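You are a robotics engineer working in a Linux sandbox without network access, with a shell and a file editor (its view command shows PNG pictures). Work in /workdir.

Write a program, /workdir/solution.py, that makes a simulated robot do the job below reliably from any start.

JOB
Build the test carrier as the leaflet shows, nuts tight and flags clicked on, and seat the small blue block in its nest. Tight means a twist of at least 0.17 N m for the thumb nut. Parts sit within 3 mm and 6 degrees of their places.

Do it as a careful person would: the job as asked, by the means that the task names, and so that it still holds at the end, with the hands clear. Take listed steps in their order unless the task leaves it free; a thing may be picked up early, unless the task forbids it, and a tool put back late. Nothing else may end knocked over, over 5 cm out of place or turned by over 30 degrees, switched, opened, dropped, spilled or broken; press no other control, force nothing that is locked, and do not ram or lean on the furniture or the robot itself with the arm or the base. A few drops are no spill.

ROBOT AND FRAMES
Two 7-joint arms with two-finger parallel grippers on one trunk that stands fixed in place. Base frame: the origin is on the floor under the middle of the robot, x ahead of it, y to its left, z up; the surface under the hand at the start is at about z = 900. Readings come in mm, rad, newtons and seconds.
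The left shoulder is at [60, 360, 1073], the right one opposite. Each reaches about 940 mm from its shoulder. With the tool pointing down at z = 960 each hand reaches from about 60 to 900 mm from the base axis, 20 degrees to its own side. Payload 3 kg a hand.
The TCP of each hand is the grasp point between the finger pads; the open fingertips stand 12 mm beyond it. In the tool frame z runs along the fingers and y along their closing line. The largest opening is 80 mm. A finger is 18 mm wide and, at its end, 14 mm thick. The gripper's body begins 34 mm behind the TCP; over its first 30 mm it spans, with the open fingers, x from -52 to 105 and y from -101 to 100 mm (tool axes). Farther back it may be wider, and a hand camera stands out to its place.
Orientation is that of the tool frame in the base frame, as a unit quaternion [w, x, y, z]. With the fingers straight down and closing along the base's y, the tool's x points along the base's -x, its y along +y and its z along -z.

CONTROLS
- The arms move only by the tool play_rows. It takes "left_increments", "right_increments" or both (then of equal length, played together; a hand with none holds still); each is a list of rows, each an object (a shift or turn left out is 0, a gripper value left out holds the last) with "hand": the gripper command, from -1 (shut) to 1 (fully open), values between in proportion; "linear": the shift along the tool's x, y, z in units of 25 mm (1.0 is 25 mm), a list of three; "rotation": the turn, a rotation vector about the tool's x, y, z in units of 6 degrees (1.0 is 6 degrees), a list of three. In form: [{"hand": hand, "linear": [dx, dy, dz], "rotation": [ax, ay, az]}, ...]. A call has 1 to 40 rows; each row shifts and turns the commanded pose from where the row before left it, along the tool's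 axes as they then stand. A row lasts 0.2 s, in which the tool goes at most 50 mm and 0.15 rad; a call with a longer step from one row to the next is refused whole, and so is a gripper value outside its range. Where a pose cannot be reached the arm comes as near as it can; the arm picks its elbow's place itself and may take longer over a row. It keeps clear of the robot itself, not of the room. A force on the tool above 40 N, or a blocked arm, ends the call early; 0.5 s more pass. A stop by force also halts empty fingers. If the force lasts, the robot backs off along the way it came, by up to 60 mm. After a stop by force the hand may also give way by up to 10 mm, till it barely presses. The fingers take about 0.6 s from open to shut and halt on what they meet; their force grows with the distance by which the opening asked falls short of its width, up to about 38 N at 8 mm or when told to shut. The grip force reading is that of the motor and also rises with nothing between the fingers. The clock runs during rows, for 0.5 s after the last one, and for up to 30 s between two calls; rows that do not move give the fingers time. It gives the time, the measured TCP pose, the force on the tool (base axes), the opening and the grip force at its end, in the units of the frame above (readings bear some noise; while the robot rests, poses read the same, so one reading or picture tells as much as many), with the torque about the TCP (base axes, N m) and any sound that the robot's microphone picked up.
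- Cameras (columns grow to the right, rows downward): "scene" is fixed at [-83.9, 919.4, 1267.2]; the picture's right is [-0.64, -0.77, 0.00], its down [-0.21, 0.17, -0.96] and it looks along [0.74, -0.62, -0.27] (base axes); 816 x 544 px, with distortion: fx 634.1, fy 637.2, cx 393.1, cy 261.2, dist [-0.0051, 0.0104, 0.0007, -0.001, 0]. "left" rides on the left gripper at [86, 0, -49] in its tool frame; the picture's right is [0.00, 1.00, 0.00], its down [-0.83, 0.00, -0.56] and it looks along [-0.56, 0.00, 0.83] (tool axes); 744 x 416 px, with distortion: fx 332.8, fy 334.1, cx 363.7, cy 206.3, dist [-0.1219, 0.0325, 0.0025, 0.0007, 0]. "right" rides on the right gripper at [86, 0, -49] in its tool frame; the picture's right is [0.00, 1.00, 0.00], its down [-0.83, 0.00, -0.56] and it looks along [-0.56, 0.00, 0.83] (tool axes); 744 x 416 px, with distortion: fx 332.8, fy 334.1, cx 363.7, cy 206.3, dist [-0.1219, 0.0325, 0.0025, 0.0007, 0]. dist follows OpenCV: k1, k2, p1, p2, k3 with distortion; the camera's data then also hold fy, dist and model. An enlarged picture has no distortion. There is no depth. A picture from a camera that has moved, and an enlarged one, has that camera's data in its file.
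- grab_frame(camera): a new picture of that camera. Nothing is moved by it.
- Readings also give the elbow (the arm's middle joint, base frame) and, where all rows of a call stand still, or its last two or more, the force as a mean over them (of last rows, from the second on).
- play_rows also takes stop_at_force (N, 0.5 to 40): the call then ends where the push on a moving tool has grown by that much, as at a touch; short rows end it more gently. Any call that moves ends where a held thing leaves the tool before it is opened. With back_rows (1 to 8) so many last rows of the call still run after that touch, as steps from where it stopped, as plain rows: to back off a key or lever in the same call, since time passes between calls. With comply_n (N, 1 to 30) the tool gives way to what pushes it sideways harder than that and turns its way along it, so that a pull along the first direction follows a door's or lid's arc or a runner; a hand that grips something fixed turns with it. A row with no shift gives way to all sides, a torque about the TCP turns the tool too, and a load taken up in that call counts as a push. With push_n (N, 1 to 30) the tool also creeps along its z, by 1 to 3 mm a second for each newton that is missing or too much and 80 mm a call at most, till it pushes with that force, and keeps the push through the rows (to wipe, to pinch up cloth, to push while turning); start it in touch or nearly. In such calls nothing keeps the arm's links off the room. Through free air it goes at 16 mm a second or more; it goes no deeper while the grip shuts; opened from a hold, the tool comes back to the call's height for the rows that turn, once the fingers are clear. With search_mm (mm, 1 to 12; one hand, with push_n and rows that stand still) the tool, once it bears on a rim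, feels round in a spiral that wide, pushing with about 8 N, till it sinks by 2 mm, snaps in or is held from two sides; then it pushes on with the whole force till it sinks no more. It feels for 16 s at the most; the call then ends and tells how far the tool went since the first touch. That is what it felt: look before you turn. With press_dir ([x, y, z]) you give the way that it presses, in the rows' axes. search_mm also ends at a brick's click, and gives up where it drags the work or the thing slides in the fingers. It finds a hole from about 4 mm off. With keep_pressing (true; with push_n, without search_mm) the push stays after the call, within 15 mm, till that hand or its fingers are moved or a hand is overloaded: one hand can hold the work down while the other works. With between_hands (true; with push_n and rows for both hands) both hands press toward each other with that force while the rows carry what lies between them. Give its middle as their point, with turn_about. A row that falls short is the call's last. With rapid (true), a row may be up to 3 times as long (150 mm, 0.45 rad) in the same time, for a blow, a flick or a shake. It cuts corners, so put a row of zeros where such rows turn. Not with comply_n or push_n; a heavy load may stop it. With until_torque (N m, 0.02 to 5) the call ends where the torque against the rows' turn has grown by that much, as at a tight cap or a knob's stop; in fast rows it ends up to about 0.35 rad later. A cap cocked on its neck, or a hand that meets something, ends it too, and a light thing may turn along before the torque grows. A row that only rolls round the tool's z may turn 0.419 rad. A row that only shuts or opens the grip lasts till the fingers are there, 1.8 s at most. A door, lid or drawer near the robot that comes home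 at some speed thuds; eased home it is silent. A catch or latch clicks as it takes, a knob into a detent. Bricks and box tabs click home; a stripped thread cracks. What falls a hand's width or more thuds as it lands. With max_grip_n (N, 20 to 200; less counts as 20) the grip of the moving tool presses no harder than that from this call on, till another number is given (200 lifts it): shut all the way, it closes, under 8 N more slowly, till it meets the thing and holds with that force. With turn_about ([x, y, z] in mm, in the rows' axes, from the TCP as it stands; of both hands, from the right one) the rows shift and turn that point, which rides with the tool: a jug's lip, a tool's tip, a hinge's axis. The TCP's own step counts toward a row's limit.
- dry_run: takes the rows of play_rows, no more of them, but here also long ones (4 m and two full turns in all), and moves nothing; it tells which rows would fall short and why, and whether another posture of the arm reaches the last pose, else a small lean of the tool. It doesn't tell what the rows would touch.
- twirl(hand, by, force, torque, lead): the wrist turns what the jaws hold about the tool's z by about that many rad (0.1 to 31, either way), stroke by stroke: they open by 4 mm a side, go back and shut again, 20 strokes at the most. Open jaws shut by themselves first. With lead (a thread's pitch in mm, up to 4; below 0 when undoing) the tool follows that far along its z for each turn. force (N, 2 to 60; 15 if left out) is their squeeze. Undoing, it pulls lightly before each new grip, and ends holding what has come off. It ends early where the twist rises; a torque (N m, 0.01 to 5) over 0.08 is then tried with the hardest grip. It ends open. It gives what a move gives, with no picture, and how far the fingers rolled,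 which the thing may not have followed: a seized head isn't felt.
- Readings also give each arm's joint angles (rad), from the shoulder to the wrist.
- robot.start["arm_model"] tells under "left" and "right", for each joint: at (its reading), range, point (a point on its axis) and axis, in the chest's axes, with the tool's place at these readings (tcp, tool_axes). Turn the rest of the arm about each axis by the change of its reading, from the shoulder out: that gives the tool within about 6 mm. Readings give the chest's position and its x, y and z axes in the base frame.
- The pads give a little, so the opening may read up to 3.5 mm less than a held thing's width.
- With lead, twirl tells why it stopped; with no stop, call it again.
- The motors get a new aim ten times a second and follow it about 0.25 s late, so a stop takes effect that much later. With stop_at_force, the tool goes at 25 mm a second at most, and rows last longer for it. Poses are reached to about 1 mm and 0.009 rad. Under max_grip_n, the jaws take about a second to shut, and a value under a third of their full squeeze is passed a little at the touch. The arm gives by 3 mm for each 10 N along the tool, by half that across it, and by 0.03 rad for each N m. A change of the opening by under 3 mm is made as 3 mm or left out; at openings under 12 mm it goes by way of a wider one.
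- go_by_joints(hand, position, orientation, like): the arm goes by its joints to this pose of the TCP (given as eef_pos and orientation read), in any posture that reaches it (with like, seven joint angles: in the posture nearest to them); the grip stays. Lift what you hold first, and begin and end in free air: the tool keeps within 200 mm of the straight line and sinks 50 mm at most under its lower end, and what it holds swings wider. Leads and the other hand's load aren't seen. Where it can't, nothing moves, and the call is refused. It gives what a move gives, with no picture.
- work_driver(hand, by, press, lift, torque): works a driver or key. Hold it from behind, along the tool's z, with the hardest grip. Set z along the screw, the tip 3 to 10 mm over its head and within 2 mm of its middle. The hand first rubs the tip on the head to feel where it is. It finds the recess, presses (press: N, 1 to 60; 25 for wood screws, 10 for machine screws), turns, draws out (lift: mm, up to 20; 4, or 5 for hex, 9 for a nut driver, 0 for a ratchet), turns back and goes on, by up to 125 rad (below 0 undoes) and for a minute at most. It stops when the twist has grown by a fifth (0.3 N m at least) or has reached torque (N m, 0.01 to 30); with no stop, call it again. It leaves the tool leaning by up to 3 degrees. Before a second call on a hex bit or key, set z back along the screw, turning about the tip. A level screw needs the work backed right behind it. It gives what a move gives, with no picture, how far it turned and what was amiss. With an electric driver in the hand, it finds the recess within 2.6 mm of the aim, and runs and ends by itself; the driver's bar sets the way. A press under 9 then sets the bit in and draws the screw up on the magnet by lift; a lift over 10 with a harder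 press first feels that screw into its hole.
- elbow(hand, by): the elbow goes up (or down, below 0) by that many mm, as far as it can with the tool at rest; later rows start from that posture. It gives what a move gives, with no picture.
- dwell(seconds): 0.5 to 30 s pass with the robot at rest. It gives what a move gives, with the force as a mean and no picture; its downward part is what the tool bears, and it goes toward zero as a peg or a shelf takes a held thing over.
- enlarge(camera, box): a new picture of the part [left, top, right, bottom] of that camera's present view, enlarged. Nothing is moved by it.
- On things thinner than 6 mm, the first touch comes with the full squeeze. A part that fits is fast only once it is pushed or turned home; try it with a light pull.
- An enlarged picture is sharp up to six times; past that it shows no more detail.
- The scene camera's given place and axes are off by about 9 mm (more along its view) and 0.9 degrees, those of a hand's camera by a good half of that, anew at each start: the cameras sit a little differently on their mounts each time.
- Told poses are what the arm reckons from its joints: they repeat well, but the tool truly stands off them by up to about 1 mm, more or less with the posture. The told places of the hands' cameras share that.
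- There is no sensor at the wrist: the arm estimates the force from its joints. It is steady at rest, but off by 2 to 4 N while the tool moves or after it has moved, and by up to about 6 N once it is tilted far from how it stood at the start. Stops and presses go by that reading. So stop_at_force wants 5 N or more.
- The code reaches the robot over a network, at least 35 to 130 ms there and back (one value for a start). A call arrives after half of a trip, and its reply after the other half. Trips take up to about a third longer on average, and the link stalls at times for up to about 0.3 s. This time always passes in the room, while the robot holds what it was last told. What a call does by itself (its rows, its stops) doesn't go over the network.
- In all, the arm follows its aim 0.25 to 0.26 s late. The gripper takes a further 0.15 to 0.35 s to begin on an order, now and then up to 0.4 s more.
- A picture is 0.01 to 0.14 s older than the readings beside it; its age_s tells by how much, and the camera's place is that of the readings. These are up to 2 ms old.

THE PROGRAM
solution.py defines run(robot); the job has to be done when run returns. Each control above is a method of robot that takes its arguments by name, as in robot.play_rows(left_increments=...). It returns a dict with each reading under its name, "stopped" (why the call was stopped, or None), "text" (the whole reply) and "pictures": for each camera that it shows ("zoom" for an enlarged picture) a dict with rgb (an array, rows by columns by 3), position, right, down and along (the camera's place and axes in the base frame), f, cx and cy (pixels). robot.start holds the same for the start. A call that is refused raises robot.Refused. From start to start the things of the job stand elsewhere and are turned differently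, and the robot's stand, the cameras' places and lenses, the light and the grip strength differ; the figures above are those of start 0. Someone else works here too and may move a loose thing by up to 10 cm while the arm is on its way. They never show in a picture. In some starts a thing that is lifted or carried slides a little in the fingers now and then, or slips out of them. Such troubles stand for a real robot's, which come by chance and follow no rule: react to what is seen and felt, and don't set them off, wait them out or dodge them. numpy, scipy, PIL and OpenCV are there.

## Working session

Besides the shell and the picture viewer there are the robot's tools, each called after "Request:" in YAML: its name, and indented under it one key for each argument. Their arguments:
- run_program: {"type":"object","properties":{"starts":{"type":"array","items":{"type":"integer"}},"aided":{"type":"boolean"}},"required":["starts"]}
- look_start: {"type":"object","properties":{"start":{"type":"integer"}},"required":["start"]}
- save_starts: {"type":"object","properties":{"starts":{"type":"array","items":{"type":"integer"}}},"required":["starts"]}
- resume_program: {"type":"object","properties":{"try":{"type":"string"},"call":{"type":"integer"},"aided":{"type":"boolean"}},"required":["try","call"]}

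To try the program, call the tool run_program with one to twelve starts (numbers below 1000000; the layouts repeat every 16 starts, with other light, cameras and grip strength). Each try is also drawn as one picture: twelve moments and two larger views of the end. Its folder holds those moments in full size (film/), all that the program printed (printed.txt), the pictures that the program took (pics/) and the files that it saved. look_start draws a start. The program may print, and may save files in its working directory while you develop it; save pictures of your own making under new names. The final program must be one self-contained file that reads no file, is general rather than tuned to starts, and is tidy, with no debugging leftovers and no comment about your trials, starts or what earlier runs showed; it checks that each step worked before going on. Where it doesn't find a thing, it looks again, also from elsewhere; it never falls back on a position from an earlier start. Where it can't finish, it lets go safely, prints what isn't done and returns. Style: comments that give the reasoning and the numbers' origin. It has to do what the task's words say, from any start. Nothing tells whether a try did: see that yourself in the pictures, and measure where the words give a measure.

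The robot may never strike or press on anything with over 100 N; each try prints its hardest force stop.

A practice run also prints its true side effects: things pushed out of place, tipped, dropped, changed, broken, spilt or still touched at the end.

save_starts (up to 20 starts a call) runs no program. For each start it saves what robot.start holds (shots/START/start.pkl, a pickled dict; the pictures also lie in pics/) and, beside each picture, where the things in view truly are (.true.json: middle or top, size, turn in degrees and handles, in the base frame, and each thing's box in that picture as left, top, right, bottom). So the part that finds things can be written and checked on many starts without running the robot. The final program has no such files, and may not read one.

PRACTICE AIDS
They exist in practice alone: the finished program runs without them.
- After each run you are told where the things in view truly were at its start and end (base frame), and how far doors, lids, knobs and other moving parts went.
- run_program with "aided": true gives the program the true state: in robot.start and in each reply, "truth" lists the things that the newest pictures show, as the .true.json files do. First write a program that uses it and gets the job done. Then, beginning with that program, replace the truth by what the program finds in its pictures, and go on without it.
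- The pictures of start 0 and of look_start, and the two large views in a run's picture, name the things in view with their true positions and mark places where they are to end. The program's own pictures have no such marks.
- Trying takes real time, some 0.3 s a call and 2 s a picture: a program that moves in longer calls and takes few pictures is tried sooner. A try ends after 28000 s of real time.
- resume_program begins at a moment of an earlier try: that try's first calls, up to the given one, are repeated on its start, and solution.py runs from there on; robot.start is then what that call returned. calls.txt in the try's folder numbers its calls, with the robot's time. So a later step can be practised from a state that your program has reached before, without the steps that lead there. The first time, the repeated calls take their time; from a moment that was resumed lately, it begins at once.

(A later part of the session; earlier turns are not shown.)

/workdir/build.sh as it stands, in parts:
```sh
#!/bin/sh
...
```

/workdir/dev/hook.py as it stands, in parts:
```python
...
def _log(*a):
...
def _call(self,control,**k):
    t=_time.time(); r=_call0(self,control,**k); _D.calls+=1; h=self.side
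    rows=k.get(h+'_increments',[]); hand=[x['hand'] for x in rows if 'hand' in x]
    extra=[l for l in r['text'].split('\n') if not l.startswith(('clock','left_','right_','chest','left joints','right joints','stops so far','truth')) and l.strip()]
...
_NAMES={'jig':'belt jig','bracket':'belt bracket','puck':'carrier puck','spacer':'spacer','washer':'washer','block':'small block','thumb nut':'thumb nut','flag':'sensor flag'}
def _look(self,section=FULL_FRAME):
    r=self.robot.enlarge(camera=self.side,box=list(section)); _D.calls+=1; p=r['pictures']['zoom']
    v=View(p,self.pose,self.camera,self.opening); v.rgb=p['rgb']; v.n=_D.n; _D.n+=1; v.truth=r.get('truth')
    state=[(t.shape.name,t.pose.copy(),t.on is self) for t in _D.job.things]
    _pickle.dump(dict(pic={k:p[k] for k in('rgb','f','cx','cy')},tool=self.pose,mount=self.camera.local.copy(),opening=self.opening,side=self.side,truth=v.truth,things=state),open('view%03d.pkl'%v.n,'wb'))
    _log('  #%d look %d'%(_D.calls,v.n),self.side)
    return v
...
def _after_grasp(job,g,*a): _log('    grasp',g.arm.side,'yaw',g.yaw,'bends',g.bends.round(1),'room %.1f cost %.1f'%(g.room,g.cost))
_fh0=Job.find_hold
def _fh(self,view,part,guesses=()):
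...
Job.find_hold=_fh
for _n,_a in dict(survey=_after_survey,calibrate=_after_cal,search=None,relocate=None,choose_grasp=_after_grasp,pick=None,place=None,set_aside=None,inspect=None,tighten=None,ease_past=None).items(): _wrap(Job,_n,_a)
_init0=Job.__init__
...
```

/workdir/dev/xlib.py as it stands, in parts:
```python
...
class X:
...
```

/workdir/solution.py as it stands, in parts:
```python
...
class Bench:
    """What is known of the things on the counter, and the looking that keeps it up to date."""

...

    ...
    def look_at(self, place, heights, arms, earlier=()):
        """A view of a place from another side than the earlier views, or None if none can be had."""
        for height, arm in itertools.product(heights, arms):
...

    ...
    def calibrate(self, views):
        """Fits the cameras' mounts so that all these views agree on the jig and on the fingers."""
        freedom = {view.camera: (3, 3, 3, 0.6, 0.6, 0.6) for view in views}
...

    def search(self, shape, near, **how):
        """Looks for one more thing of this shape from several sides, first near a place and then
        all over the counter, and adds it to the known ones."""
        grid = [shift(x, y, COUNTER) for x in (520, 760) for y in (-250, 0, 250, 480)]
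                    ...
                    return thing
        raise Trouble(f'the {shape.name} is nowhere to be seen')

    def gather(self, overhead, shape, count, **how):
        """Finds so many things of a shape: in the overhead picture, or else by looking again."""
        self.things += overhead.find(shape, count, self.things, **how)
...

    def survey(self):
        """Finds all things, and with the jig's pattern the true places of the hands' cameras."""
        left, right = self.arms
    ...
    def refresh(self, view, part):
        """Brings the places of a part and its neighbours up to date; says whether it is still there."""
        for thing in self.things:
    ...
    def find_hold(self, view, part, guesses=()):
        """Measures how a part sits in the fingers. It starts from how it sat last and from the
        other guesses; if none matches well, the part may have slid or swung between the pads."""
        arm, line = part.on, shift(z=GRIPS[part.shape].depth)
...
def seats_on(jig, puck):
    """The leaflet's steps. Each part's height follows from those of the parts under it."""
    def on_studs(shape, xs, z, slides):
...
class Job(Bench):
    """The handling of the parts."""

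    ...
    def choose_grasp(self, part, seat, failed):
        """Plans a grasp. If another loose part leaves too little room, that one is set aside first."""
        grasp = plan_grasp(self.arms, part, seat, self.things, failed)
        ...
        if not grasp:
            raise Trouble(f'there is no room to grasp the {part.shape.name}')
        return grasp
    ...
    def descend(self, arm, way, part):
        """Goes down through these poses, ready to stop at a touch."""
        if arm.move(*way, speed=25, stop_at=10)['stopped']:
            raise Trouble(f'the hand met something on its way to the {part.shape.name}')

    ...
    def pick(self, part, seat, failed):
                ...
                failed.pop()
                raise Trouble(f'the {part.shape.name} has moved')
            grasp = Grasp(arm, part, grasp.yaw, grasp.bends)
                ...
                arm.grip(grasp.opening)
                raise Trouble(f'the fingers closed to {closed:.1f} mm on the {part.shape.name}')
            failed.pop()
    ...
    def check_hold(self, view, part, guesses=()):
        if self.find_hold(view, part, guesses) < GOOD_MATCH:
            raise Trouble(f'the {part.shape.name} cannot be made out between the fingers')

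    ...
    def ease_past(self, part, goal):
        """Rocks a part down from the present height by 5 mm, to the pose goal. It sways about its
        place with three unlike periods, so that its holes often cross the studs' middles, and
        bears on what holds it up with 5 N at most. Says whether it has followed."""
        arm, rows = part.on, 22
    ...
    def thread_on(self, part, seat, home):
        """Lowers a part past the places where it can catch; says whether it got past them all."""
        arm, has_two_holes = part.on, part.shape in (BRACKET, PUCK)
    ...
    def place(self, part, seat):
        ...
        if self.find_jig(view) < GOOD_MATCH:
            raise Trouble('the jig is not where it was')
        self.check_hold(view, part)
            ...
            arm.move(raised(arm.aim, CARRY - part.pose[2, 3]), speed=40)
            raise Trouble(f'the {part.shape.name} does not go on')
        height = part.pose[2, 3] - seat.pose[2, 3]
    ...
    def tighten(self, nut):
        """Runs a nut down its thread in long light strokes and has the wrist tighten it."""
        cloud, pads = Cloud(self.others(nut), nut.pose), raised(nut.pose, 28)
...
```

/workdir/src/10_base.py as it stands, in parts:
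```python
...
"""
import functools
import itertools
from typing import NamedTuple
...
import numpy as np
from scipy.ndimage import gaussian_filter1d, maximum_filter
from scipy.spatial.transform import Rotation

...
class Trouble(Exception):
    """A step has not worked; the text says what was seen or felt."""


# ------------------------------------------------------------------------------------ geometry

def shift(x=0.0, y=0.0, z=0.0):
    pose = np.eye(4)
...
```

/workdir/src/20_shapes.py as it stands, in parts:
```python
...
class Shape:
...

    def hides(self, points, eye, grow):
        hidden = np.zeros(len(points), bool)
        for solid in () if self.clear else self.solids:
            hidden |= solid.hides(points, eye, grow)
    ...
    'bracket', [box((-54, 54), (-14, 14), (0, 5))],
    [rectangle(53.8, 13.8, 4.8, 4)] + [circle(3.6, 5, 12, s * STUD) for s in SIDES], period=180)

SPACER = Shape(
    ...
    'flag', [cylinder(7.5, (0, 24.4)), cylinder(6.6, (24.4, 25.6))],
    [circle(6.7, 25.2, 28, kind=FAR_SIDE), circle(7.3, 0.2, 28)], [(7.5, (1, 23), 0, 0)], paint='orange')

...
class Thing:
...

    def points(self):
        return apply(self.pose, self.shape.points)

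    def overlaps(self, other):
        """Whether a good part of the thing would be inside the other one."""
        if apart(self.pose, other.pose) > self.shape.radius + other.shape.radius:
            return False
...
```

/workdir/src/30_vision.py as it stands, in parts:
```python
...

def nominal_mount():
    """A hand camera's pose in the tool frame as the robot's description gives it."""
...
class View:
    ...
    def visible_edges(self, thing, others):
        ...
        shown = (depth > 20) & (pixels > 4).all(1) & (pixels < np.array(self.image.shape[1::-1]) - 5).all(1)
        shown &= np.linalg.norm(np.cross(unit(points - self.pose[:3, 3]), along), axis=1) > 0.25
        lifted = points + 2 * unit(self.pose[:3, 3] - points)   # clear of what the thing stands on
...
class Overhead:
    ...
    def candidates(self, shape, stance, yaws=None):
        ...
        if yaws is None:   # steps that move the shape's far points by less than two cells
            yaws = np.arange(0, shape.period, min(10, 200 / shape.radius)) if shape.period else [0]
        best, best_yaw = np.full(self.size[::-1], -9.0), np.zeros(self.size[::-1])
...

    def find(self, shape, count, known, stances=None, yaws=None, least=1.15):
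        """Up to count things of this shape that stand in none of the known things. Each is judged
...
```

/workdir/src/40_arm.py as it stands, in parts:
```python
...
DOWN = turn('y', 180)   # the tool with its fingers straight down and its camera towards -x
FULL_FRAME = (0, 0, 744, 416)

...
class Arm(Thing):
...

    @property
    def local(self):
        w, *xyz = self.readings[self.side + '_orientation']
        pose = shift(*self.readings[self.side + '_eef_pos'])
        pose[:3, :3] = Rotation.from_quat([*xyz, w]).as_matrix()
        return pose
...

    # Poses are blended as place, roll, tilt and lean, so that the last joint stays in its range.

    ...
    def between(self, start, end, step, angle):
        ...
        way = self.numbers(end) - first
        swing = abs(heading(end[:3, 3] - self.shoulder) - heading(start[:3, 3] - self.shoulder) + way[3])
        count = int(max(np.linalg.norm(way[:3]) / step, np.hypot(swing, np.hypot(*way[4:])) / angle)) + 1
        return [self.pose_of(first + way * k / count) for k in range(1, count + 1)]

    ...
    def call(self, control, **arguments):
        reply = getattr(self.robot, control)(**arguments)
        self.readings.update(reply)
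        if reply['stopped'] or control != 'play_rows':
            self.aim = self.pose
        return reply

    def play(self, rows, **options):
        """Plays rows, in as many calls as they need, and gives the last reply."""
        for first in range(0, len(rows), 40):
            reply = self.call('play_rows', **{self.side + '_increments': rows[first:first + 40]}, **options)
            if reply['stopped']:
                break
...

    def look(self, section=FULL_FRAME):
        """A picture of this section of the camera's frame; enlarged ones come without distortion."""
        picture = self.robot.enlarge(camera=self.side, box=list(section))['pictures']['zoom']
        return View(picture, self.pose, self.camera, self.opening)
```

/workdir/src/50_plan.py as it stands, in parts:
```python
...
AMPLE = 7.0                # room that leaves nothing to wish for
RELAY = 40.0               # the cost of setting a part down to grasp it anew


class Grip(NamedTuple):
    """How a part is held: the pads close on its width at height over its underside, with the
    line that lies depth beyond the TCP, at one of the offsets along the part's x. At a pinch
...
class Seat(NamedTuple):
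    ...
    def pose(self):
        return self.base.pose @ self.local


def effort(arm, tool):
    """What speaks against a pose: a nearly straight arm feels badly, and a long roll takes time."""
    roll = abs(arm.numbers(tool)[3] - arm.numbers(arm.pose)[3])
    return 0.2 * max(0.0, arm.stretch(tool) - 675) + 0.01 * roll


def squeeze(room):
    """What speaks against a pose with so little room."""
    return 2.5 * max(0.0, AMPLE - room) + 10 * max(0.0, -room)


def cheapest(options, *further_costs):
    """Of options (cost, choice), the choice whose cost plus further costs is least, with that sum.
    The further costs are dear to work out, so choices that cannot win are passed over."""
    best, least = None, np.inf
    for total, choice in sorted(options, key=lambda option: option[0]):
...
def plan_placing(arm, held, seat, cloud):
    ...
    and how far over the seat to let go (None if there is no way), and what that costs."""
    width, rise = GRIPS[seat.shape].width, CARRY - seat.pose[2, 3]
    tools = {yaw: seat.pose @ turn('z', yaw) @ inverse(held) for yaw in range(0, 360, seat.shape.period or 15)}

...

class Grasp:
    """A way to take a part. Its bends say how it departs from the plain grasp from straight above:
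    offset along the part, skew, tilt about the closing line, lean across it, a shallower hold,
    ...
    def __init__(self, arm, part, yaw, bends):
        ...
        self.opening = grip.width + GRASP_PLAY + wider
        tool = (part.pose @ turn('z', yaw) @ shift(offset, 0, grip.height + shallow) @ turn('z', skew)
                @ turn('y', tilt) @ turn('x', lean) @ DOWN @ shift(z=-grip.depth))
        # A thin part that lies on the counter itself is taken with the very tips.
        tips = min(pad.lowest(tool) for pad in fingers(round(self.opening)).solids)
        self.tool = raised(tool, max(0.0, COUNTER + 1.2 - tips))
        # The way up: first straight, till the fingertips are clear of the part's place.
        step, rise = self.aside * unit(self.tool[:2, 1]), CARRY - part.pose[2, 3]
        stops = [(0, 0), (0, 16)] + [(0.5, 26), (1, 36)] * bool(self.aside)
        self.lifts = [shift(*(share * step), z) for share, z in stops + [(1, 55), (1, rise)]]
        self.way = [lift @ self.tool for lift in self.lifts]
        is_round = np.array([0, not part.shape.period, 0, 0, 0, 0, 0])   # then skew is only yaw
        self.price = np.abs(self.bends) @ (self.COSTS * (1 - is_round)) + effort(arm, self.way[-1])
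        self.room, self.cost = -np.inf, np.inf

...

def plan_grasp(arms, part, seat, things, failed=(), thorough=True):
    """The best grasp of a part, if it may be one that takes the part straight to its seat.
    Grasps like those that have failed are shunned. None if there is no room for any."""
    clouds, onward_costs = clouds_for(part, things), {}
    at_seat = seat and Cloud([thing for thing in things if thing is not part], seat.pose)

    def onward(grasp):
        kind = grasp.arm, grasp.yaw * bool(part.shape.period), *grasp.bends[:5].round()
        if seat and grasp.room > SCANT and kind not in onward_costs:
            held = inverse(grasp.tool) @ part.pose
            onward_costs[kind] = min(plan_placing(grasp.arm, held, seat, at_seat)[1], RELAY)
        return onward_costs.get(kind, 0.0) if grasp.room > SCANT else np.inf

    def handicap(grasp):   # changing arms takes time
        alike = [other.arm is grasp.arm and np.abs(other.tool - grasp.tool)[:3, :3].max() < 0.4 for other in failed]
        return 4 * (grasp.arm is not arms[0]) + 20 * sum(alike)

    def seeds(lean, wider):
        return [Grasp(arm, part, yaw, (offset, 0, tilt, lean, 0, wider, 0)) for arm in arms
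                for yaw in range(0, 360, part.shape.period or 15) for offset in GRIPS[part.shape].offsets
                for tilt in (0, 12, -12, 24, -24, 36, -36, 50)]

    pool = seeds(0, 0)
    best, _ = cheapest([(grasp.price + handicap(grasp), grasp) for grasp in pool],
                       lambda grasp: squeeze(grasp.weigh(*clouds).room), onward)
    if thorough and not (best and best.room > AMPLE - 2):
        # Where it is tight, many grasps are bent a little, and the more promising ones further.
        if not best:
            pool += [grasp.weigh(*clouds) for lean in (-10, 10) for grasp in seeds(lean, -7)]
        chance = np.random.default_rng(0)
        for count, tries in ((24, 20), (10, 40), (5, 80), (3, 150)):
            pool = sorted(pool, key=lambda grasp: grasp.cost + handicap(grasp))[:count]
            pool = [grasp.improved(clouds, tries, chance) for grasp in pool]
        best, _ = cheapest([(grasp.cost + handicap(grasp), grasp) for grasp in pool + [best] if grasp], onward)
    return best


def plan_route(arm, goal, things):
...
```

View /tmp/a.jpg

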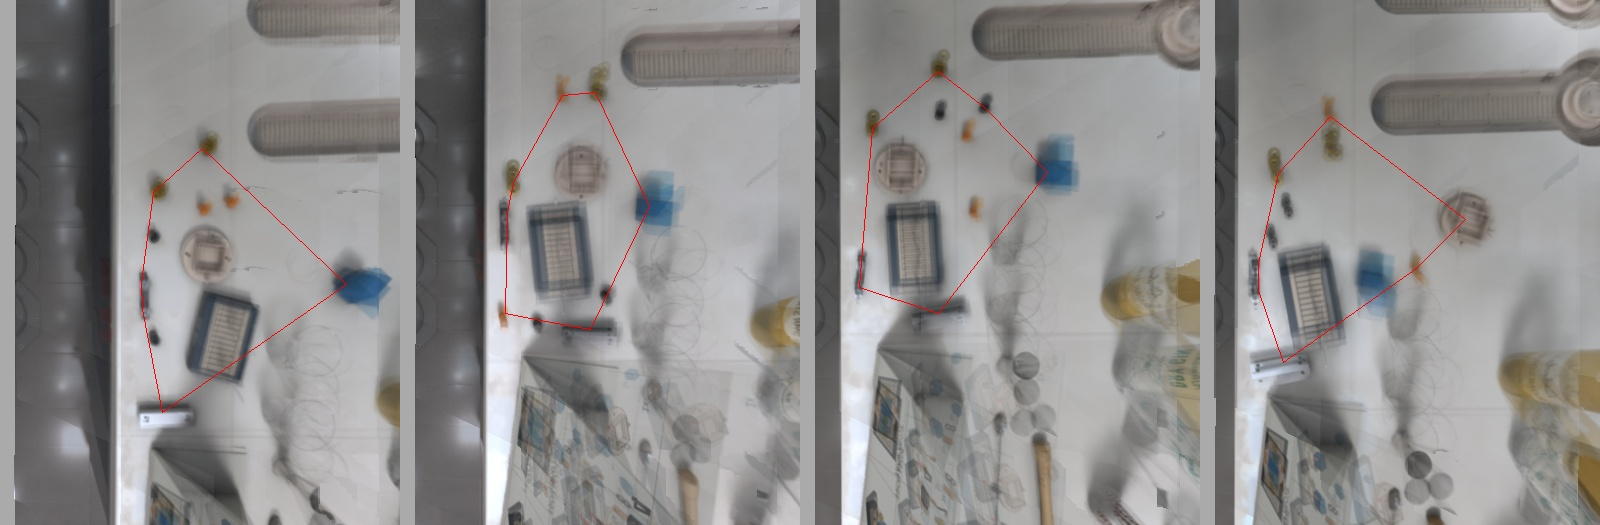

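```bash
cd /workdir; export OMP_NUM_THREADS=1 OPENBLAS_NUM_THREADS=1; cat > /tmp/t.py <<'E'
exec(open('/workdir/dev/off.py').read())
from scipy.ndimage import distance_transform_edt
ims=[]
for n in range(16):
    views,c=survey(n)
    o=Overhead(views,(300,1050),(-450,550),[])
    e,col,cnt=o.layer(900)
    im=np.clip(np.exp(col)*170,0,255).astype(np.uint8)[...,::-1].copy()
    bare=(np.abs(col).max(2)<0.3)&(np.abs(e)<0.35)&(cnt>0)
    d=distance_transform_edt(np.pad(bare,1))[1:-1,1:-1]*2
    im[~bare]=im[~bare]//2
    im[d>25,1]=220; im[d>60,0]=255
    ims.append(cv2.resize(im,None,fx=.6,fy=.6,interpolation=cv2.INTER_AREA))
grid(ims,'/tmp/a.jpg',8)
E
python /tmp/t.py; grep -l "survey(" dev/*.py; grep -l plan_grasp dev/*.py
```

```text
dev/hook.py
dev/off.py
dev/t10.py
dev/t13.py
dev/t14.py
dev/t2.py
dev/t3.py
dev/t4.py
dev/t5.py
dev/t6.py
dev/t8.py
```

View /tmp/a.jpg

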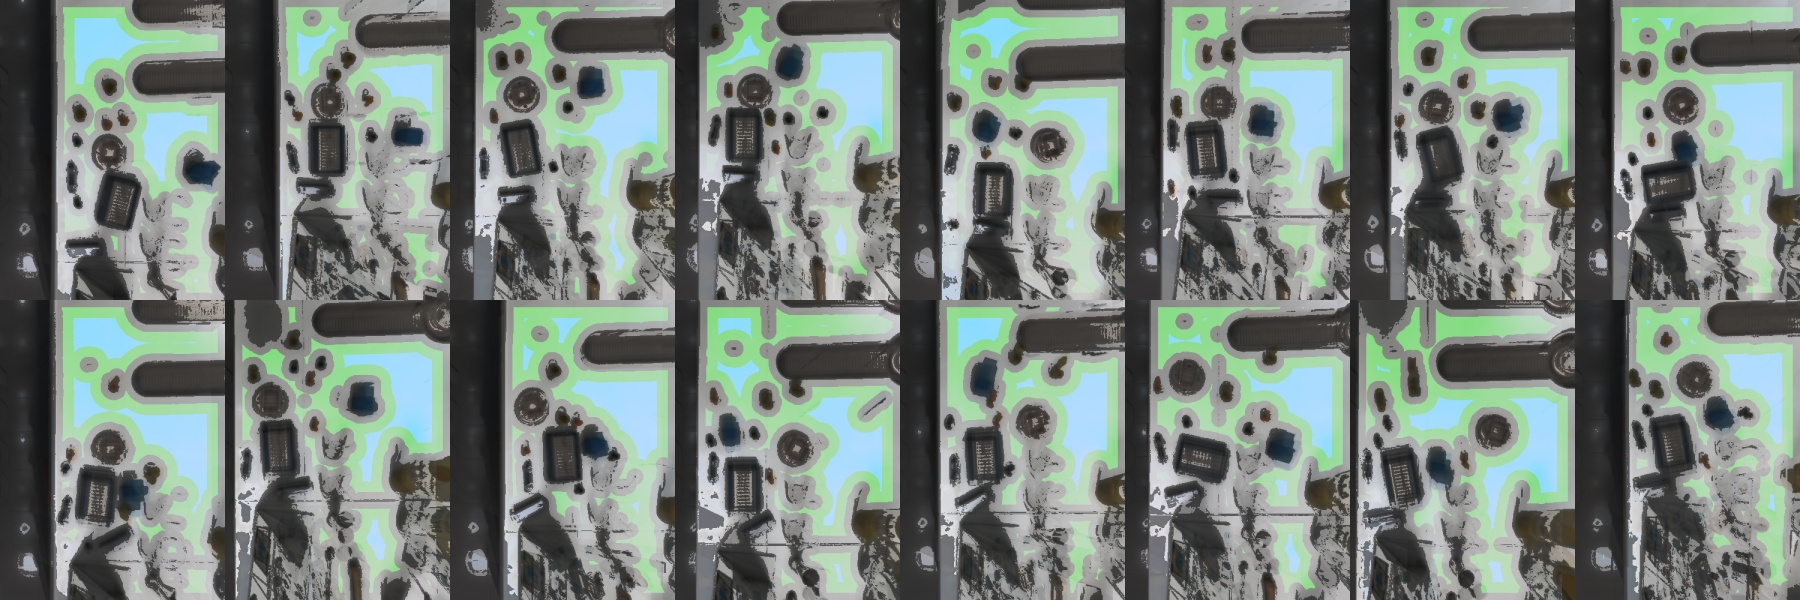

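```bash
cd /workdir; cp -r src /tmp/src_019; cat dev/t13.py; echo ------; cat dev/t14.py; echo -----; grep -l "plan_grasp\|choose_grasp" dev/* /tmp/*.py 2>/dev/null; ls /tmp/*.py /tmp/*.pkl dev/*.pkl 2>/dev/null
```

```text
exec(open('/workdir/dev/t6.py').read().split("if __name__=='__main__':\n  st")[0])
class R:
    def __init__(s,n): s.start=pickle.load(open(f'shots/{n}/start.pkl','rb'))
for n in map(int,sys.argv[1:]):
    b=Bench(R(n)); V,c=load(glob.glob(f'/workdir/runs/01[12]_start{n}/shots.pkl')[0],{a.side:a.camera for a in b.arms}); t0=time.time()
    def ov(arm):
        vs=[v for v in V[:8] if v.hand==arm.side]; find_fingers(vs); return vs
    b.overview=ov; b.park=lambda a:None; b.look_at=lambda *a:None
    for a in b.arms: a.move=lambda *a,**k:None
    try: b.survey()
    except Trouble as e: print(n,e)
    T=world(n); s=''
    for t in b.things:
        u=min([u for u in T if u.shape is t.shape],key=lambda u:apart(u.pose,t.pose)); d=apart(u.pose,t.pose)
        s+=' %s %.1f'%(t.shape.name.split()[-1][:3],d)+(str(desc(t.pose)[:2].round()) if d>6 else '')
    print(n,'%.0fs'%(time.time()-t0),len(b.things),len(T),s,flush=True)
------
exec(open('/workdir/dev/t6.py').read().split("if __name__=='__main__':\n  st")[0])
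ims=[]
for n in map(int,sys.argv[1:]):
    V,c=survey(n); V=V[:8]
    for h in c: c[h].local=C[n][h]
    L=world(n)[-1]; settle(L,V,[],4)
    print(n,desc(L.pose)[:4],[v.hand for v in V],[v.tool[:2,3].round() for v in V])
    for k in (1,2,3,5):
        im=rect(V[k],L.pose,(120,300),(-130,130),2)
        for u in (200,210,220): cv2.line(im,((u-120)*2,0),((u-120)*2,15),(0,255,0))
        for w in (-100,-50,0,50,100): cv2.line(im,(345,(130-w)*2),(360,(130-w)*2),(0,255,0))
        ims.append(im)
grid(ims,'pics/lf.png',4)
-----
dev/hook.py
dev/t8.py
/tmp/s.py
/tmp/t.py
/tmp/w.py
dev/cals.pkl
```

```bash
cd /workdir; cat dev/t8.py; echo ----; sed -n 1,25p dev/t6.py
```

```text
exec(open('/workdir/dev/t6.py').read().split("if __name__=='__main__':\n  st")[0])
class R:
    def __init__(s,n): s.start=pickle.load(open(f'shots/{n}/start.pkl','rb'))
def seats(jig,puck):
    S=[Seat(BRACKET,jig,shift(z=DECK),STUD_TOP-DECK,(5,9,13,18,24))]
    S+=[Seat(SPACER,jig,shift(s*STUD,0,DECK+5),STUD_TOP-DECK-5,(1,5,10,16,22)) for s in SIDES]
    S+=[Seat(PUCK,jig,shift(z=DECK+21),STUD_TOP-DECK-21,(0,5,10))]
    S+=[Seat(WASHER,jig,shift(s*STUD,0,DECK+29),STUD_TOP-DECK-29,(7,11)) for s in SIDES]
    S+=[Seat(NUT,jig,shift(s*STUD,0,DECK+38.5),8.5) for s in SIDES]
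    S+=[Seat(FLAG,puck,shift(0,s*STUD,8),12) for s in SIDES]
    return S+[Seat(BLOCK,puck,shift(z=8),16,(0,3))]
for n in map(int,sys.argv[1:]) if sys.argv[1:] else range(16):
    T=world(n); r=R(n); rd=dict(r.start); arms=[Arm(r,h,rd) for h in ('left','right')]
    jig=[t for t in T if t.shape is JIG][0]; puck=[t for t in T if t.shape is PUCK][0]; out=[]; t0=time.time()
    for seat in seats(jig,puck):
        part=[t for t in T if t.shape is seat.shape and t.on is None][0]
        g=plan_grasp(arms,part,seat,T)
        others=Cloud([t for t in T if t is not part],seat.pose)
        if g is None: out.append(part.shape.name+':NONE')
        else:
            held=inverse(g.tool)@part.pose; pl,c=plan_placing(g.arm,held,seat,others)
            b=''.join(' %s%.0f'%(k,v) for k,v in zip(('o','sk','t','ln','sh','w','side'),g.bends) if abs(v)>=0.8 and not(k=='o' and part is puck) and not (k=='sk' and not part.shape.period))
            out.append('%s %s'%(part.shape.name.split()[-1][:3],g.arm.side[0].upper())+b+(' R%.0f'%g.room if g.room<7 else '')+(' RELAY' if c>RELAY else (' d%.0f'%pl[1] if pl[1]>7 else '')+(' c%.0f'%c if c>12 else '')))
        part.put(seat.pose@shift(z=-6*(seat.shape is NUT)),seat.base)
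    print(n,'%.0fs'%(time.time()-t0),' | '.join(out),flush=True)
----
exec(open('/workdir/dev/t3.py').read().split("if __name__")[0])
CUP1={0:(800,370),1:(800,220),2:(700,220),3:(700,170),4:(750,320),5:(750,220),6:(750,220),7:(750,270),8:(800,370),9:(650,170),10:(800,270),11:(700,320),12:(750,220),13:(700,220),14:(650,320),15:(800,170)}
LF.update({0:(630,653,-86.5),2:(540,501,-85.5)})
def world(n):
    T=truth(n); x,y=CUP1[n]
    T+=[Thing(CUP,shift(x,y,900)),Thing(CUP,shift(x+10,y-120,900)),Thing(MEASURE,shift(x+10,y+110,900))]
    w=[t.pose for t in T if t.shape is WASHER]
    T.append(Thing(RAIL,shift(*(w[0][:2,3]+w[1][:2,3])/2,900)@turn('z',heading(w[0][:2,3]-w[1][:2,3]))))
    T.append(Thing(REST_BAR,[t.pose for t in T if t.shape is BRACKET][0]@shift(z=-13)))
    T.append(Thing(LEAFLET,shift(*LF[n][:2],900)@turn('z',LF[n][2])))
    return T
if __name__=='__main__':
  st={}
  for n in range(16):
    V,c=survey(n); V=V[:8]; T=world(n)
    for h in c: c[h].local=C[n][h]
    t0=time.time()
    O=Overhead(V,(300,1050),(-450,550),[T[-1]])
    for s in (JIG,CUP,MEASURE,RAIL,BRACKET,PUCK,BLOCK,NUT,FLAG,SPACER,WASHER):
        tr=[t for t in T if t.shape is s]; good=[];bad=[]
        for P,sc in O.candidates(s,shift(z=tr[0].pose[2,3]),len(tr)+4):
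            t=Thing(s,P); q=fit([(v,t) for v in V],{t:(4,4,0,0,0,4 if s.period else 0)},(4,2.5,1.5),[T[-1]]) or 0
            d=min(apart(t.pose,u.pose) for u in tr)
            if d<5: good.append((sc,q,d,n))
            elif d>s.radius: bad.append((sc,q,n,min(T,key=lambda u:apart(t.pose,u.pose)).shape.name if min(apart(t.pose,u.pose) for u in T)<45 else str(desc(t.pose)[:2].round())))
```

```bash
cd /workdir; python - <<'E'
import re
def sub(path, old, new, count=1):
    s=open(path).read()
    assert s.count(old)>=1, (path, old)
    assert count!=1 or s.count(old)==1, ('multiple', path, old)
    open(path,'w').write(s.replace(old,new))
B,S,V,A,P='src/10_base.py','src/20_shapes.py','src/30_vision.py','src/40_arm.py','src/50_plan.py'
sub(B,'''from scipy.ndimage import gaussian_filter1d, maximum_filter
''','''from scipy.ndimage import distance_transform_edt, gaussian_filter1d, maximum_filter
from scipy.spatial import KDTree
''')
sub(B,'''    """A step has not worked; the text says what was seen or felt."""
''','''    """A step has not worked; the text says what was seen or felt."""


class Slip(Trouble):
    """A part has left the fingers."""
''')
sub(B,'''    def hides(self, points, eye, grow):
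        """Which points the solid''','''    def hides(self, points, eye, grow):
        """Which points the solid''')
sub(S,'''    [rectangle(53.8, 13.8, 4.8, 4)] + [circle(3.6, 5, 12, s * STUD) for s in SIDES], period=180)''',
'''    [rectangle(53.8, 13.8, 4.8, 4)] + [circle(3.6, 5, 12, s * STUD) for s in SIDES]
    + [line((s * 53.8, -13, 0.2), (s * 53.8, 13, 0.2), 6) for s in SIDES], period=180)''')
sub(S,'''    [circle(6.7, 25.2, 28, kind=FAR_SIDE), circle(7.3, 0.2, 28)], [(7.5, (1, 23), 0, 0)], paint='orange')''',
'''    [circle(6.7, 25.2, 28, kind=FAR_SIDE), circle(7.3, 0.2, 28), circle(3.3, 0, 16)], [(7.5, (1, 23), 0, 0)],
    paint='orange')''')
sub(S,'''    def hides(self, points, eye, grow):
        hidden = np.zeros(len(points), bool)
        for solid in () if''','''    def stances(self):
        """The ways in which the shape can rest on something level. Flat shapes and the cube
        look the same either way up."""
        poses = [np.eye(4)]
        if self.columns and not self.period:
            poses += [shift(z=self.radius) @ turn('y', 90) @ shift(z=-self.height / 2)]
            poses += [shift(z=self.height) @ turn('y', 180)] * (self.height > 2 * self.radius)
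        return poses

    def hides(self, points, eye, grow):
        hidden = np.zeros(len(points), bool)
        for solid in () if''')
sub(S,'''    def points(self):
        return apply(self.pose, self.shape.points)
''','''    def points(self):
        return apply(self.pose, self.shape.points)

    def is_upright(self):
        return self.pose[2, 2] > 0.97   # within 14 degrees
''')
sub(V,'''        shown &= np.linalg.norm(np.cross(unit(points - self.pose[:3, 3]), along), axis=1) > 0.25''',
'''        shown &= np.linalg.norm(np.cross(unit(points - self.pose[:3, 3]), along), axis=1) > 0.15   # not end-on''')
sub(V,'''            yaws = np.arange(0, shape.period, min(10, 200 / shape.radius)) if shape.period else [0]''',
'''            period = shape.period or (360 if abs(stance[2, 2]) < 0.5 else 1)
            yaws = np.arange(0, period, min(10, 200 / shape.radius))''')
sub(V,'''    def find(self, shape, count, known''','''    def bare_spots(self, things):
        """Places on the counter, 30 mm apart, each with its distance from the counter's edge, the
        drip trays and all else that is not plain and pale. Among these things there is only counter."""
        edges, colour, count = self.layer(COUNTER)
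        bare = np.uint8((np.abs(colour).max(2) < 0.3) & (np.abs(edges) < 0.35) & (count > 0))
        places = np.int32([(thing.pose[:2, 3] - self.corner) / self.CELL for thing in things])
        cv2.fillConvexPoly(bare, cv2.convexHull(places), 1)
        distance = distance_transform_edt(np.pad(bare, 1))[1:-1, 1:-1] * self.CELL
        return np.dstack([self.cells, distance])[::15, ::15].reshape(-1, 3)

    def find(self, shape, count, known''')
# arm
sub(A,'''        swing = abs(heading(end[:3, 3] - self.shoulder) - heading(start[:3, 3] - self.shoulder) + way[3])
        count = int(max(np.linalg.norm(way[:3]) / step, np.hypot(swing, np.hypot(*way[4:])) / angle)) + 1
''','''        # The hand swings with the arm, and fastest where it passes nearest to the shoulder.
        headings = heading((first[:3] + np.linspace(0, 1, 17)[:, None] * way[:3] - self.shoulder).T)
        swing = np.abs(16 * wrap(np.diff(headings)) + way[3]).max()
        count = int(max(np.linalg.norm(way[:3]) / step, np.hypot(swing + abs(way[5]), way[4]) / angle)) + 1
''')
sub(A,'''        reply = getattr(self.robot, control)(**arguments)
        self.readings.update(reply)
        if reply['stopped'] or control != 'play_rows':
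            self.aim = self.pose
        return reply
''','''        try:
            reply = getattr(self.robot, control)(**arguments)
        except self.robot.Refused as refusal:
            raise Trouble(f'the robot has refused a call ({refusal})') from refusal
        self.readings.update(reply)
        if reply['stopped'] or control == 'twirl':
            self.aim = self.pose
        if 'left the tool' in (reply['stopped'] or ''):
            raise Slip(f'a part has slipped out of the {self.side} hand')
        return reply
''')
sub(A,'''        picture = self.robot.enlarge(camera=self.side, box=list(section))['pictures']['zoom']
        return View(picture, self.pose, self.camera, self.opening)
''','''        picture = self.call('enlarge', camera=self.side, box=FULL_FRAME)['pictures']['zoom']
        return View(picture, self.pose, self.camera, self.opening)
''')
sub(A,'''    def look(self, section=FULL_FRAME):
        """A picture of this section of the camera's frame; enlarged ones come without distortion."""''','''    def look(self):
        """A picture from the hand's camera. An enlarged one comes without distortion."""''')
sub(A,'FULL_FRAME = (0, 0, 744, 416)','FULL_FRAME = [0, 0, 744, 416]')
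sub(A,'''    # Poses are blended''','''    @property
    def is_squeezing(self):
        return self.readings[self.side + '_finger_force'] > 3   # open fingers read 0.1 N

    # Poses are blended''')
# plan
sub(P,'''RELAY = 40.0               # the cost of setting a part down to grasp it anew
''','''RELAY = 40.0               # the cost of setting a part down to grasp it anew
LEAST_TILT = -16           # with the camera tilted lower, a part and its seat are seen too flat to aim
# How far the tool can tilt close to the counter, till the camera or the plug would touch it.
TILT_RANGES = (-32, 55), (-24, 50), (-16, 45)
''')
sub(P,'''        return self.base.pose @ self.local


def effort''','''        return self.base.pose @ self.local

    def claim(self, part):
        """Takes a part that has been found in this seat as being there. Only a nut can be lower."""
        off = inverse(self.pose) @ part.pose
        yaw = heading(off[:, 0])
        skew = wrap(yaw, self.shape.period) if self.shape.period else 0
        if part.is_upright() and np.hypot(*off[:2, 3]) < 3 and off[2, 3] < 2.5 and abs(skew) < 6:
            sunk = min(0.0, off[2, 3]) * (self.shape is NUT)
            part.put(self.pose @ shift(z=sunk) @ turn('z', yaw - skew), self.base)


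def tilt_of(held):
    """How far the tool has to tilt for a part that it holds at this pose to stand upright."""
    return heading((-held[2, 2], held[0, 2]))


def effort''')
sub(P,'''    width, rise = GRIPS[seat.shape].width, CARRY - seat.pose[2, 3]
''','''    if seat.mouth and tilt_of(held) < LEAST_TILT:
        return None, np.inf
    width, rise = GRIPS[seat.shape].width, CARRY - seat.pose[2, 3]
''')
sub(P,'''        tool = (part.pose @ turn('z', yaw) @ shift(offset, 0, grip.height + shallow) @ turn('z', skew)
                @ turn('y', tilt) @ turn('x', lean) @ DOWN @ shift(z=-grip.depth))
        # A thin part that lies on the counter itself is taken with the very tips.
        tips = min(pad.lowest(tool) for pad in fingers(round(self.opening)).solids)
        self.tool = raised(tool, max(0.0, COUNTER + 1.2 - tips))
''','''        line = part.pose @ turn('z', yaw) @ shift(offset, 0, grip.height + shallow)
        line = line @ turn('y', heading(line[2, 2::-2]))   # from above, also if the part lies on its side
        tool = line @ turn('z', skew) @ turn('y', tilt) @ turn('x', lean) @ DOWN @ shift(z=-grip.depth)
        # A thin part that lies on the counter itself is taken with the very tips.
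        tips = min(pad.lowest(tool) for pad in fingers(round(self.opening)).solids)
        self.tool = raised(tool, max(0.0, COUNTER + 1.2 - tips))
        self.needs_tips = part.points()[:, 2].max() < COUNTER + 7
''')
sub(P,'''        step, rise = self.aside * unit(self.tool[:2, 1]), CARRY - part.pose[2, 3]
''','''        step = self.aside * unit(self.tool[:2, 1])
        rise = max(60, CARRY - min(solid.lowest(part.pose) for solid in part.shape.solids))
''')
sub(P,'''        is_round = np.array([0, not part.shape.period, 0, 0, 0, 0, 0])   # then skew is only yaw
        self.price = np.abs(self.bends) @ (self.COSTS * (1 - is_round)) + effort(arm, self.way[-1])
''','''        self.price = np.abs(self.bends) @ self.COSTS + effort(arm, self.way[-1])
        if is_alike_all_round(part):   # then a skew is only another yaw
            self.price -= abs(skew) * self.COSTS[1]
''')
sub(P,'''class Grasp:
''','''def is_alike_all_round(part):
    return not part.shape.period and abs(part.pose[2, 2]) > 0.7


class Grasp:
''')
s=open(P).read()
a=s.index('def plan_grasp('); b=s.index('def plan_route(')
s=s[:a]+'''def plan_grasp(arms, part, seat, things, failed=(), thorough=True):
    """The best grasp of a part (None if there is no room for any), and its cost. If it may be, it
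    is one that takes the part straight to its seat, or else one that can set it down upright.
    Grasps like those that have failed are shunned."""
    clouds, onward_costs = clouds_for(part, things), {}
    at_seat = seat and Cloud([thing for thing in things if thing is not part], seat.pose)

    def onward(grasp):
        if grasp.room <= SCANT:
            return np.inf
        kind = grasp.arm, grasp.yaw * (not is_alike_all_round(part)), *grasp.bends[:5].round()
        if kind not in onward_costs:
            held = inverse(grasp.tool) @ part.pose
            relay = RELAY + 2 * abs(tilt_of(held) - np.clip(tilt_of(held), *TILT_RANGES[0]))
            direct = plan_placing(grasp.arm, held, seat, at_seat)[1] if seat and part.pose[2, 2] > 0.7 else np.inf
            onward_costs[kind] = min(direct, relay)
        return onward_costs[kind]

    def handicap(grasp):   # changing arms takes time
        alike = [other.arm is grasp.arm and np.abs(other.tool - grasp.tool)[:3, :3].max() < 0.4 for other in failed]
        return 4 * (grasp.arm is not arms[0]) + 20 * sum(alike)

    def seeds(lean, wider):
        yaws = range(0, 360, 15 if is_alike_all_round(part) else part.shape.period or 180)
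        return [Grasp(arm, part, yaw, (offset, 0, tilt, lean, 0, wider, 0)) for arm in arms for yaw in yaws
                for offset in GRIPS[part.shape].offsets for tilt in (0, 12, -12, 24, -24, 36, 45, 55)]

    pool = seeds(0, 0)
    best, cost = cheapest([(grasp.price + handicap(grasp), grasp) for grasp in pool],
                          lambda grasp: squeeze(grasp.weigh(*clouds).room), onward)
    if thorough and not (best and best.room > AMPLE - 2):
        # Where it is tight, many grasps are bent a little, and the more promising ones further.
        if not best:
            pool += [grasp.weigh(*clouds) for lean in (-10, 10) for grasp in seeds(lean, -7)]
        chance = np.random.default_rng(0)
        for count, tries in ((24, 20), (10, 40), (5, 80), (3, 150)):
            pool = sorted(pool, key=lambda grasp: grasp.cost + handicap(grasp))[:count]
            pool = [grasp.improved(clouds, tries, chance) for grasp in pool]
        best, cost = cheapest([(grasp.cost + handicap(grasp), grasp) for grasp in pool + [best] if grasp], onward)
    return best, cost


def ways_to_stand(part):
    """The ways to set down a part that is in a hand: by how many degrees it falls short of
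    standing upright, and the pose in the tool frame of the level spot under it."""
    needed = tilt_of(part.local)
    for tilt in {np.clip(needed, *limits) for limits in TILT_RANGES}:
        tool = turn('y', tilt) @ DOWN
        points = apply(tool @ part.local, part.shape.points)
        under = inverse(tool) @ shift(*points[:, :2].mean(0), points[:, 2].min())
        yield abs(needed - tilt), part.local if tilt == needed else under


def plan_staging(arms, part, seat, others, bare_spots):
    """Where and how to set down a part that is in a hand, so that it can be grasped well from
    there: the tool's pose, and by how many degrees the part then falls short of standing upright."""
    arm, shape, cloud = part.on, part.shape, Cloud(others)
    gaps = KDTree(cloud.points[:2].T).query(bare_spots[:, :2])[0] - shape.radius
    ways, options = list(ways_to_stand(part)), []
    for number, ((x, y, bare), gap) in enumerate(zip(bare_spots, gaps)):
        spot = shift(x, y, COUNTER) @ turn('z', 37 * number)   # each spot is tried with another turn
        if bare > shape.radius + 10 and gap > 12:
            cost = 0.3 * max(0, 70 - gap) + 0.2 * max(0, 50 - bare) + 0.02 * apart(spot, part.pose)
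            options += [(cost + 2 * short, spot, short, held) for short, held in ways]

    def feasible():
        for cost, spot, short, held in sorted(options, key=lambda option: option[0]):
            placing, more = plan_placing(arm, held, Seat(shape, Thing(None, spot), np.eye(4), 0), cloud)
            if placing:
                yield cost + more, (spot, spot @ turn('z', placing[0]) @ inverse(held), short)

    def regrasp(choice):
        there = Thing(shape, choice[0])
        return min(plan_grasp(arms, there, seat, others + [there], thorough=False)[1], 10 * RELAY)

    best, _ = cheapest(itertools.islice(feasible(), 25), regrasp)
    if not best:
        raise Trouble(f'there is no room to set the {shape.name} down')
    return best[1:]


'''+s[b:]
open(P,'w').write(s)
E
cat > src/60_bench.py <<'E'


# ----------------------------------------------------------------------- keeping track of things

# What is looked for after the jig and the leaflet: shape, how many, and on what height it stands.
# Large things come first, so that their details are not taken for small parts.
OBSTACLES = ((CUP, 3), (MEASURE, 1))
PARTS = ((BRACKET, 1, REST), (PUCK, 1, 0), (BLOCK, 1, 0), (NUT, 2, 0), (FLAG, 2, 0), (RAIL, 1, 0),
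         (SPACER, 2, 0), (WASHER, 2, REST))
WORK_AREA = (300, 1050), (-450, 550)
LOOKOUTS = ((450, 260, OVER_ALL, 12), (450, 100, OVER_ALL, 12), (620, 100, OVER_ALL - 20, 6),
            (620, 260, OVER_ALL - 20, 6))   # x, y to the arm's own side, z and tilt
GOOD_MATCH = 0.55   # a thing in its place matches with 0.7 to 1, a wrong place with up to 0.4


def around(pose, reach):
    return [(middle - reach, middle + reach) for middle in pose[:2, 3]]


class Bench:
    """What is known of the things on the counter, and the looking that keeps it up to date."""

    def __init__(self, robot):
        readings = dict(robot.start)
        self.arms = [Arm(robot, side, readings) for side in ('left', 'right')]   # the one at work first
        self.seen, self.lost, self.jig, self.bare_spots = [], [], None, None

    @property
    def things(self):
        """The things whose places are known."""
        return [thing for thing in self.seen if not any(lost in thing.carriers() for lost in self.lost)]

    def others(self, part):
        return [thing for thing in self.things if thing is not part]

    def all(self, shape):
        return [thing for thing in self.seen if thing.shape is shape]

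    def lose(self, thing):
        """Notes that a thing is not where it was thought to be."""
        thing.put(thing.pose)
        self.lost.append(thing)

    def load(self, arm):
        """The part in this hand, if any. If the fingers have shut on nothing, it is lost."""
        for part in self.things:
            if part.on is arm and arm.opening < 1.5:
                self.lose(part)
            if part.on is arm:
                return part
        return None

    def go(self, arm, goal, opening=80):
        """Takes a hand to the goal by a clear way. An empty one opens meanwhile."""
        opening = None if self.load(arm) else opening
        arm.glide(*plan_route(arm, goal, self.things), opening=opening)

    def travel(self, arm, goal, opening=80):
        """The same, after the other hand has made room."""
        if arm is not self.arms[0]:
            self.go(self.arms[0], self.arms[0].waiting)
            self.arms.reverse()
        self.go(arm, goal, opening)

    def look_at(self, place, heights, arms, earlier=()):
        """A view of a place from another side than the earlier views, or None if none can be had."""
        for height, arm in itertools.product(heights, arms):
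            tool = plan_look(arm, place[:3, 3], height, self.things, [view.tool for view in earlier])
            if tool is not None:
                self.travel(arm, tool)
                return arm.look()
        return None

    def look_round(self, place, heights):
        """Up to three views of a place from different sides."""
        views = []
        while len(views) < 3 and (view := self.look_at(place, heights, list(self.arms), views)):
            views.append(view)
        return views

    def overview(self, arm):
        views = []
        for x, y, z, tilt in LOOKOUTS:
            self.travel(arm, shift(x, 10 + y * arm.outward, z) @ turn('y', tilt) @ DOWN)
            views.append(arm.look())
        find_fingers(views)
        return views

    def calibrate(self, views):
        """Fits the cameras' mounts so that all these views agree on the jig and on the fingers."""
        freedom = {view.camera: (3, 3, 3, 0.6, 0.6, 0.6) for view in views}
        freedom[self.jig] = (5, 5, 0.5, 0, 0, 3)
        return fit([(view, thing) for view in views for thing in (self.jig, view.fingers)], freedom, (4, 2.5, 1.5, 1))

    def search(self, shape, near, **how):
        """Looks for one more thing of this shape from several sides, first near a place and then
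        all over the counter. Gives it with the views that show it."""
        grid = [shift(x, y, COUNTER) for x in (520, 760) for y in (-250, 0, 250, 480)]
        heights = (CARRY + 110, OVER_ALL) if self.all(LEAFLET) else (OVER_ALL,)
        for place in [shift(*near[:2, 3], COUNTER)] + sorted(grid, key=lambda place: apart(place, near)):
            if views := self.look_round(place, heights):
                overhead = Overhead(views, *around(place, 150 + shape.radius), self.all(LEAFLET))
                for thing in overhead.find(shape, 1, self.things, **how):
                    return thing, views
        raise Trouble(f'the {shape.name} is nowhere to be seen')

    def gather(self, overhead, shape, count, **how):
        """Finds so many things of a shape: in the overhead picture, or else by looking again."""
        self.seen += overhead.find(shape, count, self.things, **how)
        while len(self.all(shape)) < count:
            self.seen.append(self.search(shape, shift(600, 100), **how)[0])
        return self.all(shape)

    def survey(self):
        """Finds all things, and with the jig's pattern the true places of the hands' cameras."""
        left, right = self.arms
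        for arm in self.arms:
            arm.move(raised(arm.pose, max(0.0, OVER_ALL - arm.pose[2, 3])))
        self.go(right, right.waiting)
        views = self.overview(left)
        self.jig, = self.gather(Overhead(views, *WORK_AREA, []), JIG, 1, least=0.9)
        self.calibrate(views)
        views += self.overview(right)
        self.calibrate(views)
        self.gather(Overhead(views, (300, 1000), (-100, 900), []), LEAFLET, 1, yaws=np.arange(-110, -69, 1.5), least=0.9)
        for arm in right, left:   # only a close view tells a camera's turn from its shift
            view = self.look_at(raised(self.jig.pose, DECK), (CARRY + 20, CARRY + 70), [arm])
            if view:
                self.calibrate([view])
        settle(self.all(LEAFLET)[0], views, [], 8.0)
        overhead = Overhead(views, *WORK_AREA, self.all(LEAFLET))
        for shape, count in OBSTACLES:
            self.seen += overhead.find(shape, count, self.things)
        for shape, count, height in PARTS:
            self.gather(overhead, shape, count, stances=[shift(z=COUNTER + height)])
            if shape is BRACKET:
                self.seen.append(Thing(REST_BAR, raised(self.all(BRACKET)[0].pose, -REST)))
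        self.bare_spots = overhead.bare_spots([thing for thing in self.things if thing.shape in GRIPS])

    def refresh(self, view, part):
        """Brings the places of a part and its neighbours up to date; says whether it is still there."""
        for thing in self.others(part):
            near = apart(thing.pose, part.pose) < 130 + thing.shape.radius
            if near and thing.on is None and thing.shape not in (REST_BAR, RAIL):
                before = thing.pose
                if settle(thing, [view], self.things, 3.0) < GOOD_MATCH:
                    thing.put(before)
        before = part.pose
        if settle(part, [view], self.things) >= GOOD_MATCH:
            return True
        part.put(before)
        return False

    def relocate(self, part, heights=()):
        """Finds a part that has been moved or has fallen. It may rest in any of its stances, on the
        counter, on something near or at one of these heights, or it may lean on something."""
        levels = {COUNTER, *heights}
        for thing in self.things:
            can_bear = thing.on or thing.shape in (JIG, REST_BAR, RAIL, PUCK)
            if can_bear and apart(thing.pose, part.pose) < 110 + thing.shape.radius:
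                levels |= {thing.pose[2, 3] + solid.bounds[1][2, 0] for solid in thing.shape.solids}
        stances = [raised(stance, z) for z in {round(z) for z in levels} for stance in part.shape.stances()]
        found, views = self.search(part.shape, part.pose, stances=stances)
        resting = found.pose
        fit([(view, found) for view in views], {found: (2, 2, 3, 10, 10, 3)}, (4, 2.5, 1.5, 1), self.things)
        change = inverse(resting) @ found.pose
        leans = np.linalg.norm(change[:3, 3]) > 2.5 or np.linalg.norm(change[:2, 2]) * part.shape.radius > 2.5
        part.put(found.pose if leans else resting)
        self.lost.remove(part)

    def relocate_jig(self):
        """Finds the jig after it has been moved, by the uppermost large thing of the carrier."""
        marker = max(self.jig_marks(), key=lambda thing: thing.pose[2, 3])
        found, _ = self.search(marker.shape, marker.pose, stances=[shift(z=marker.pose[2, 3])], least=0.9)
        if found.pose[:3, 0] @ marker.pose[:3, 0] < 0:
            found.put(found.pose @ turn('z', 180))
        self.jig.put(found.pose @ inverse(marker.pose) @ self.jig.pose)
        self.lost.remove(self.jig)

    def jig_marks(self):
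        return [self.jig] + [thing for thing in self.seen if thing.on is self.jig and thing.shape in (BRACKET, PUCK)]

    def find_jig(self, view, doubtful=None):
        """Measures where the jig stands, by its belt and by the large parts on it, but for a
        doubtful one. Says whether it is still about where it was."""
        marks = [thing for thing in self.jig_marks() if thing is not doubtful]
        before = [thing.local for thing in marks]
        self.jig.put(raised(self.jig.pose, COUNTER - self.jig.pose[2, 3]))
        freedom = {thing: (0.3, 0.3, 0.2, 0, 0, 0.4) for thing in marks} | {self.jig: (3, 3, 0.6, 0, 0, 2)}
        if fit([(view, thing) for thing in marks], freedom, (3, 2, 1), self.things) >= GOOD_MATCH:
            return True
        for thing, local in zip(marks, before):
            thing.local = local
        return False

    def check_jig(self, view):
        if not self.find_jig(view):
            self.lose(self.jig)
            raise Trouble('the jig is not where it was')

    def find_hold(self, view, part, guesses=()):
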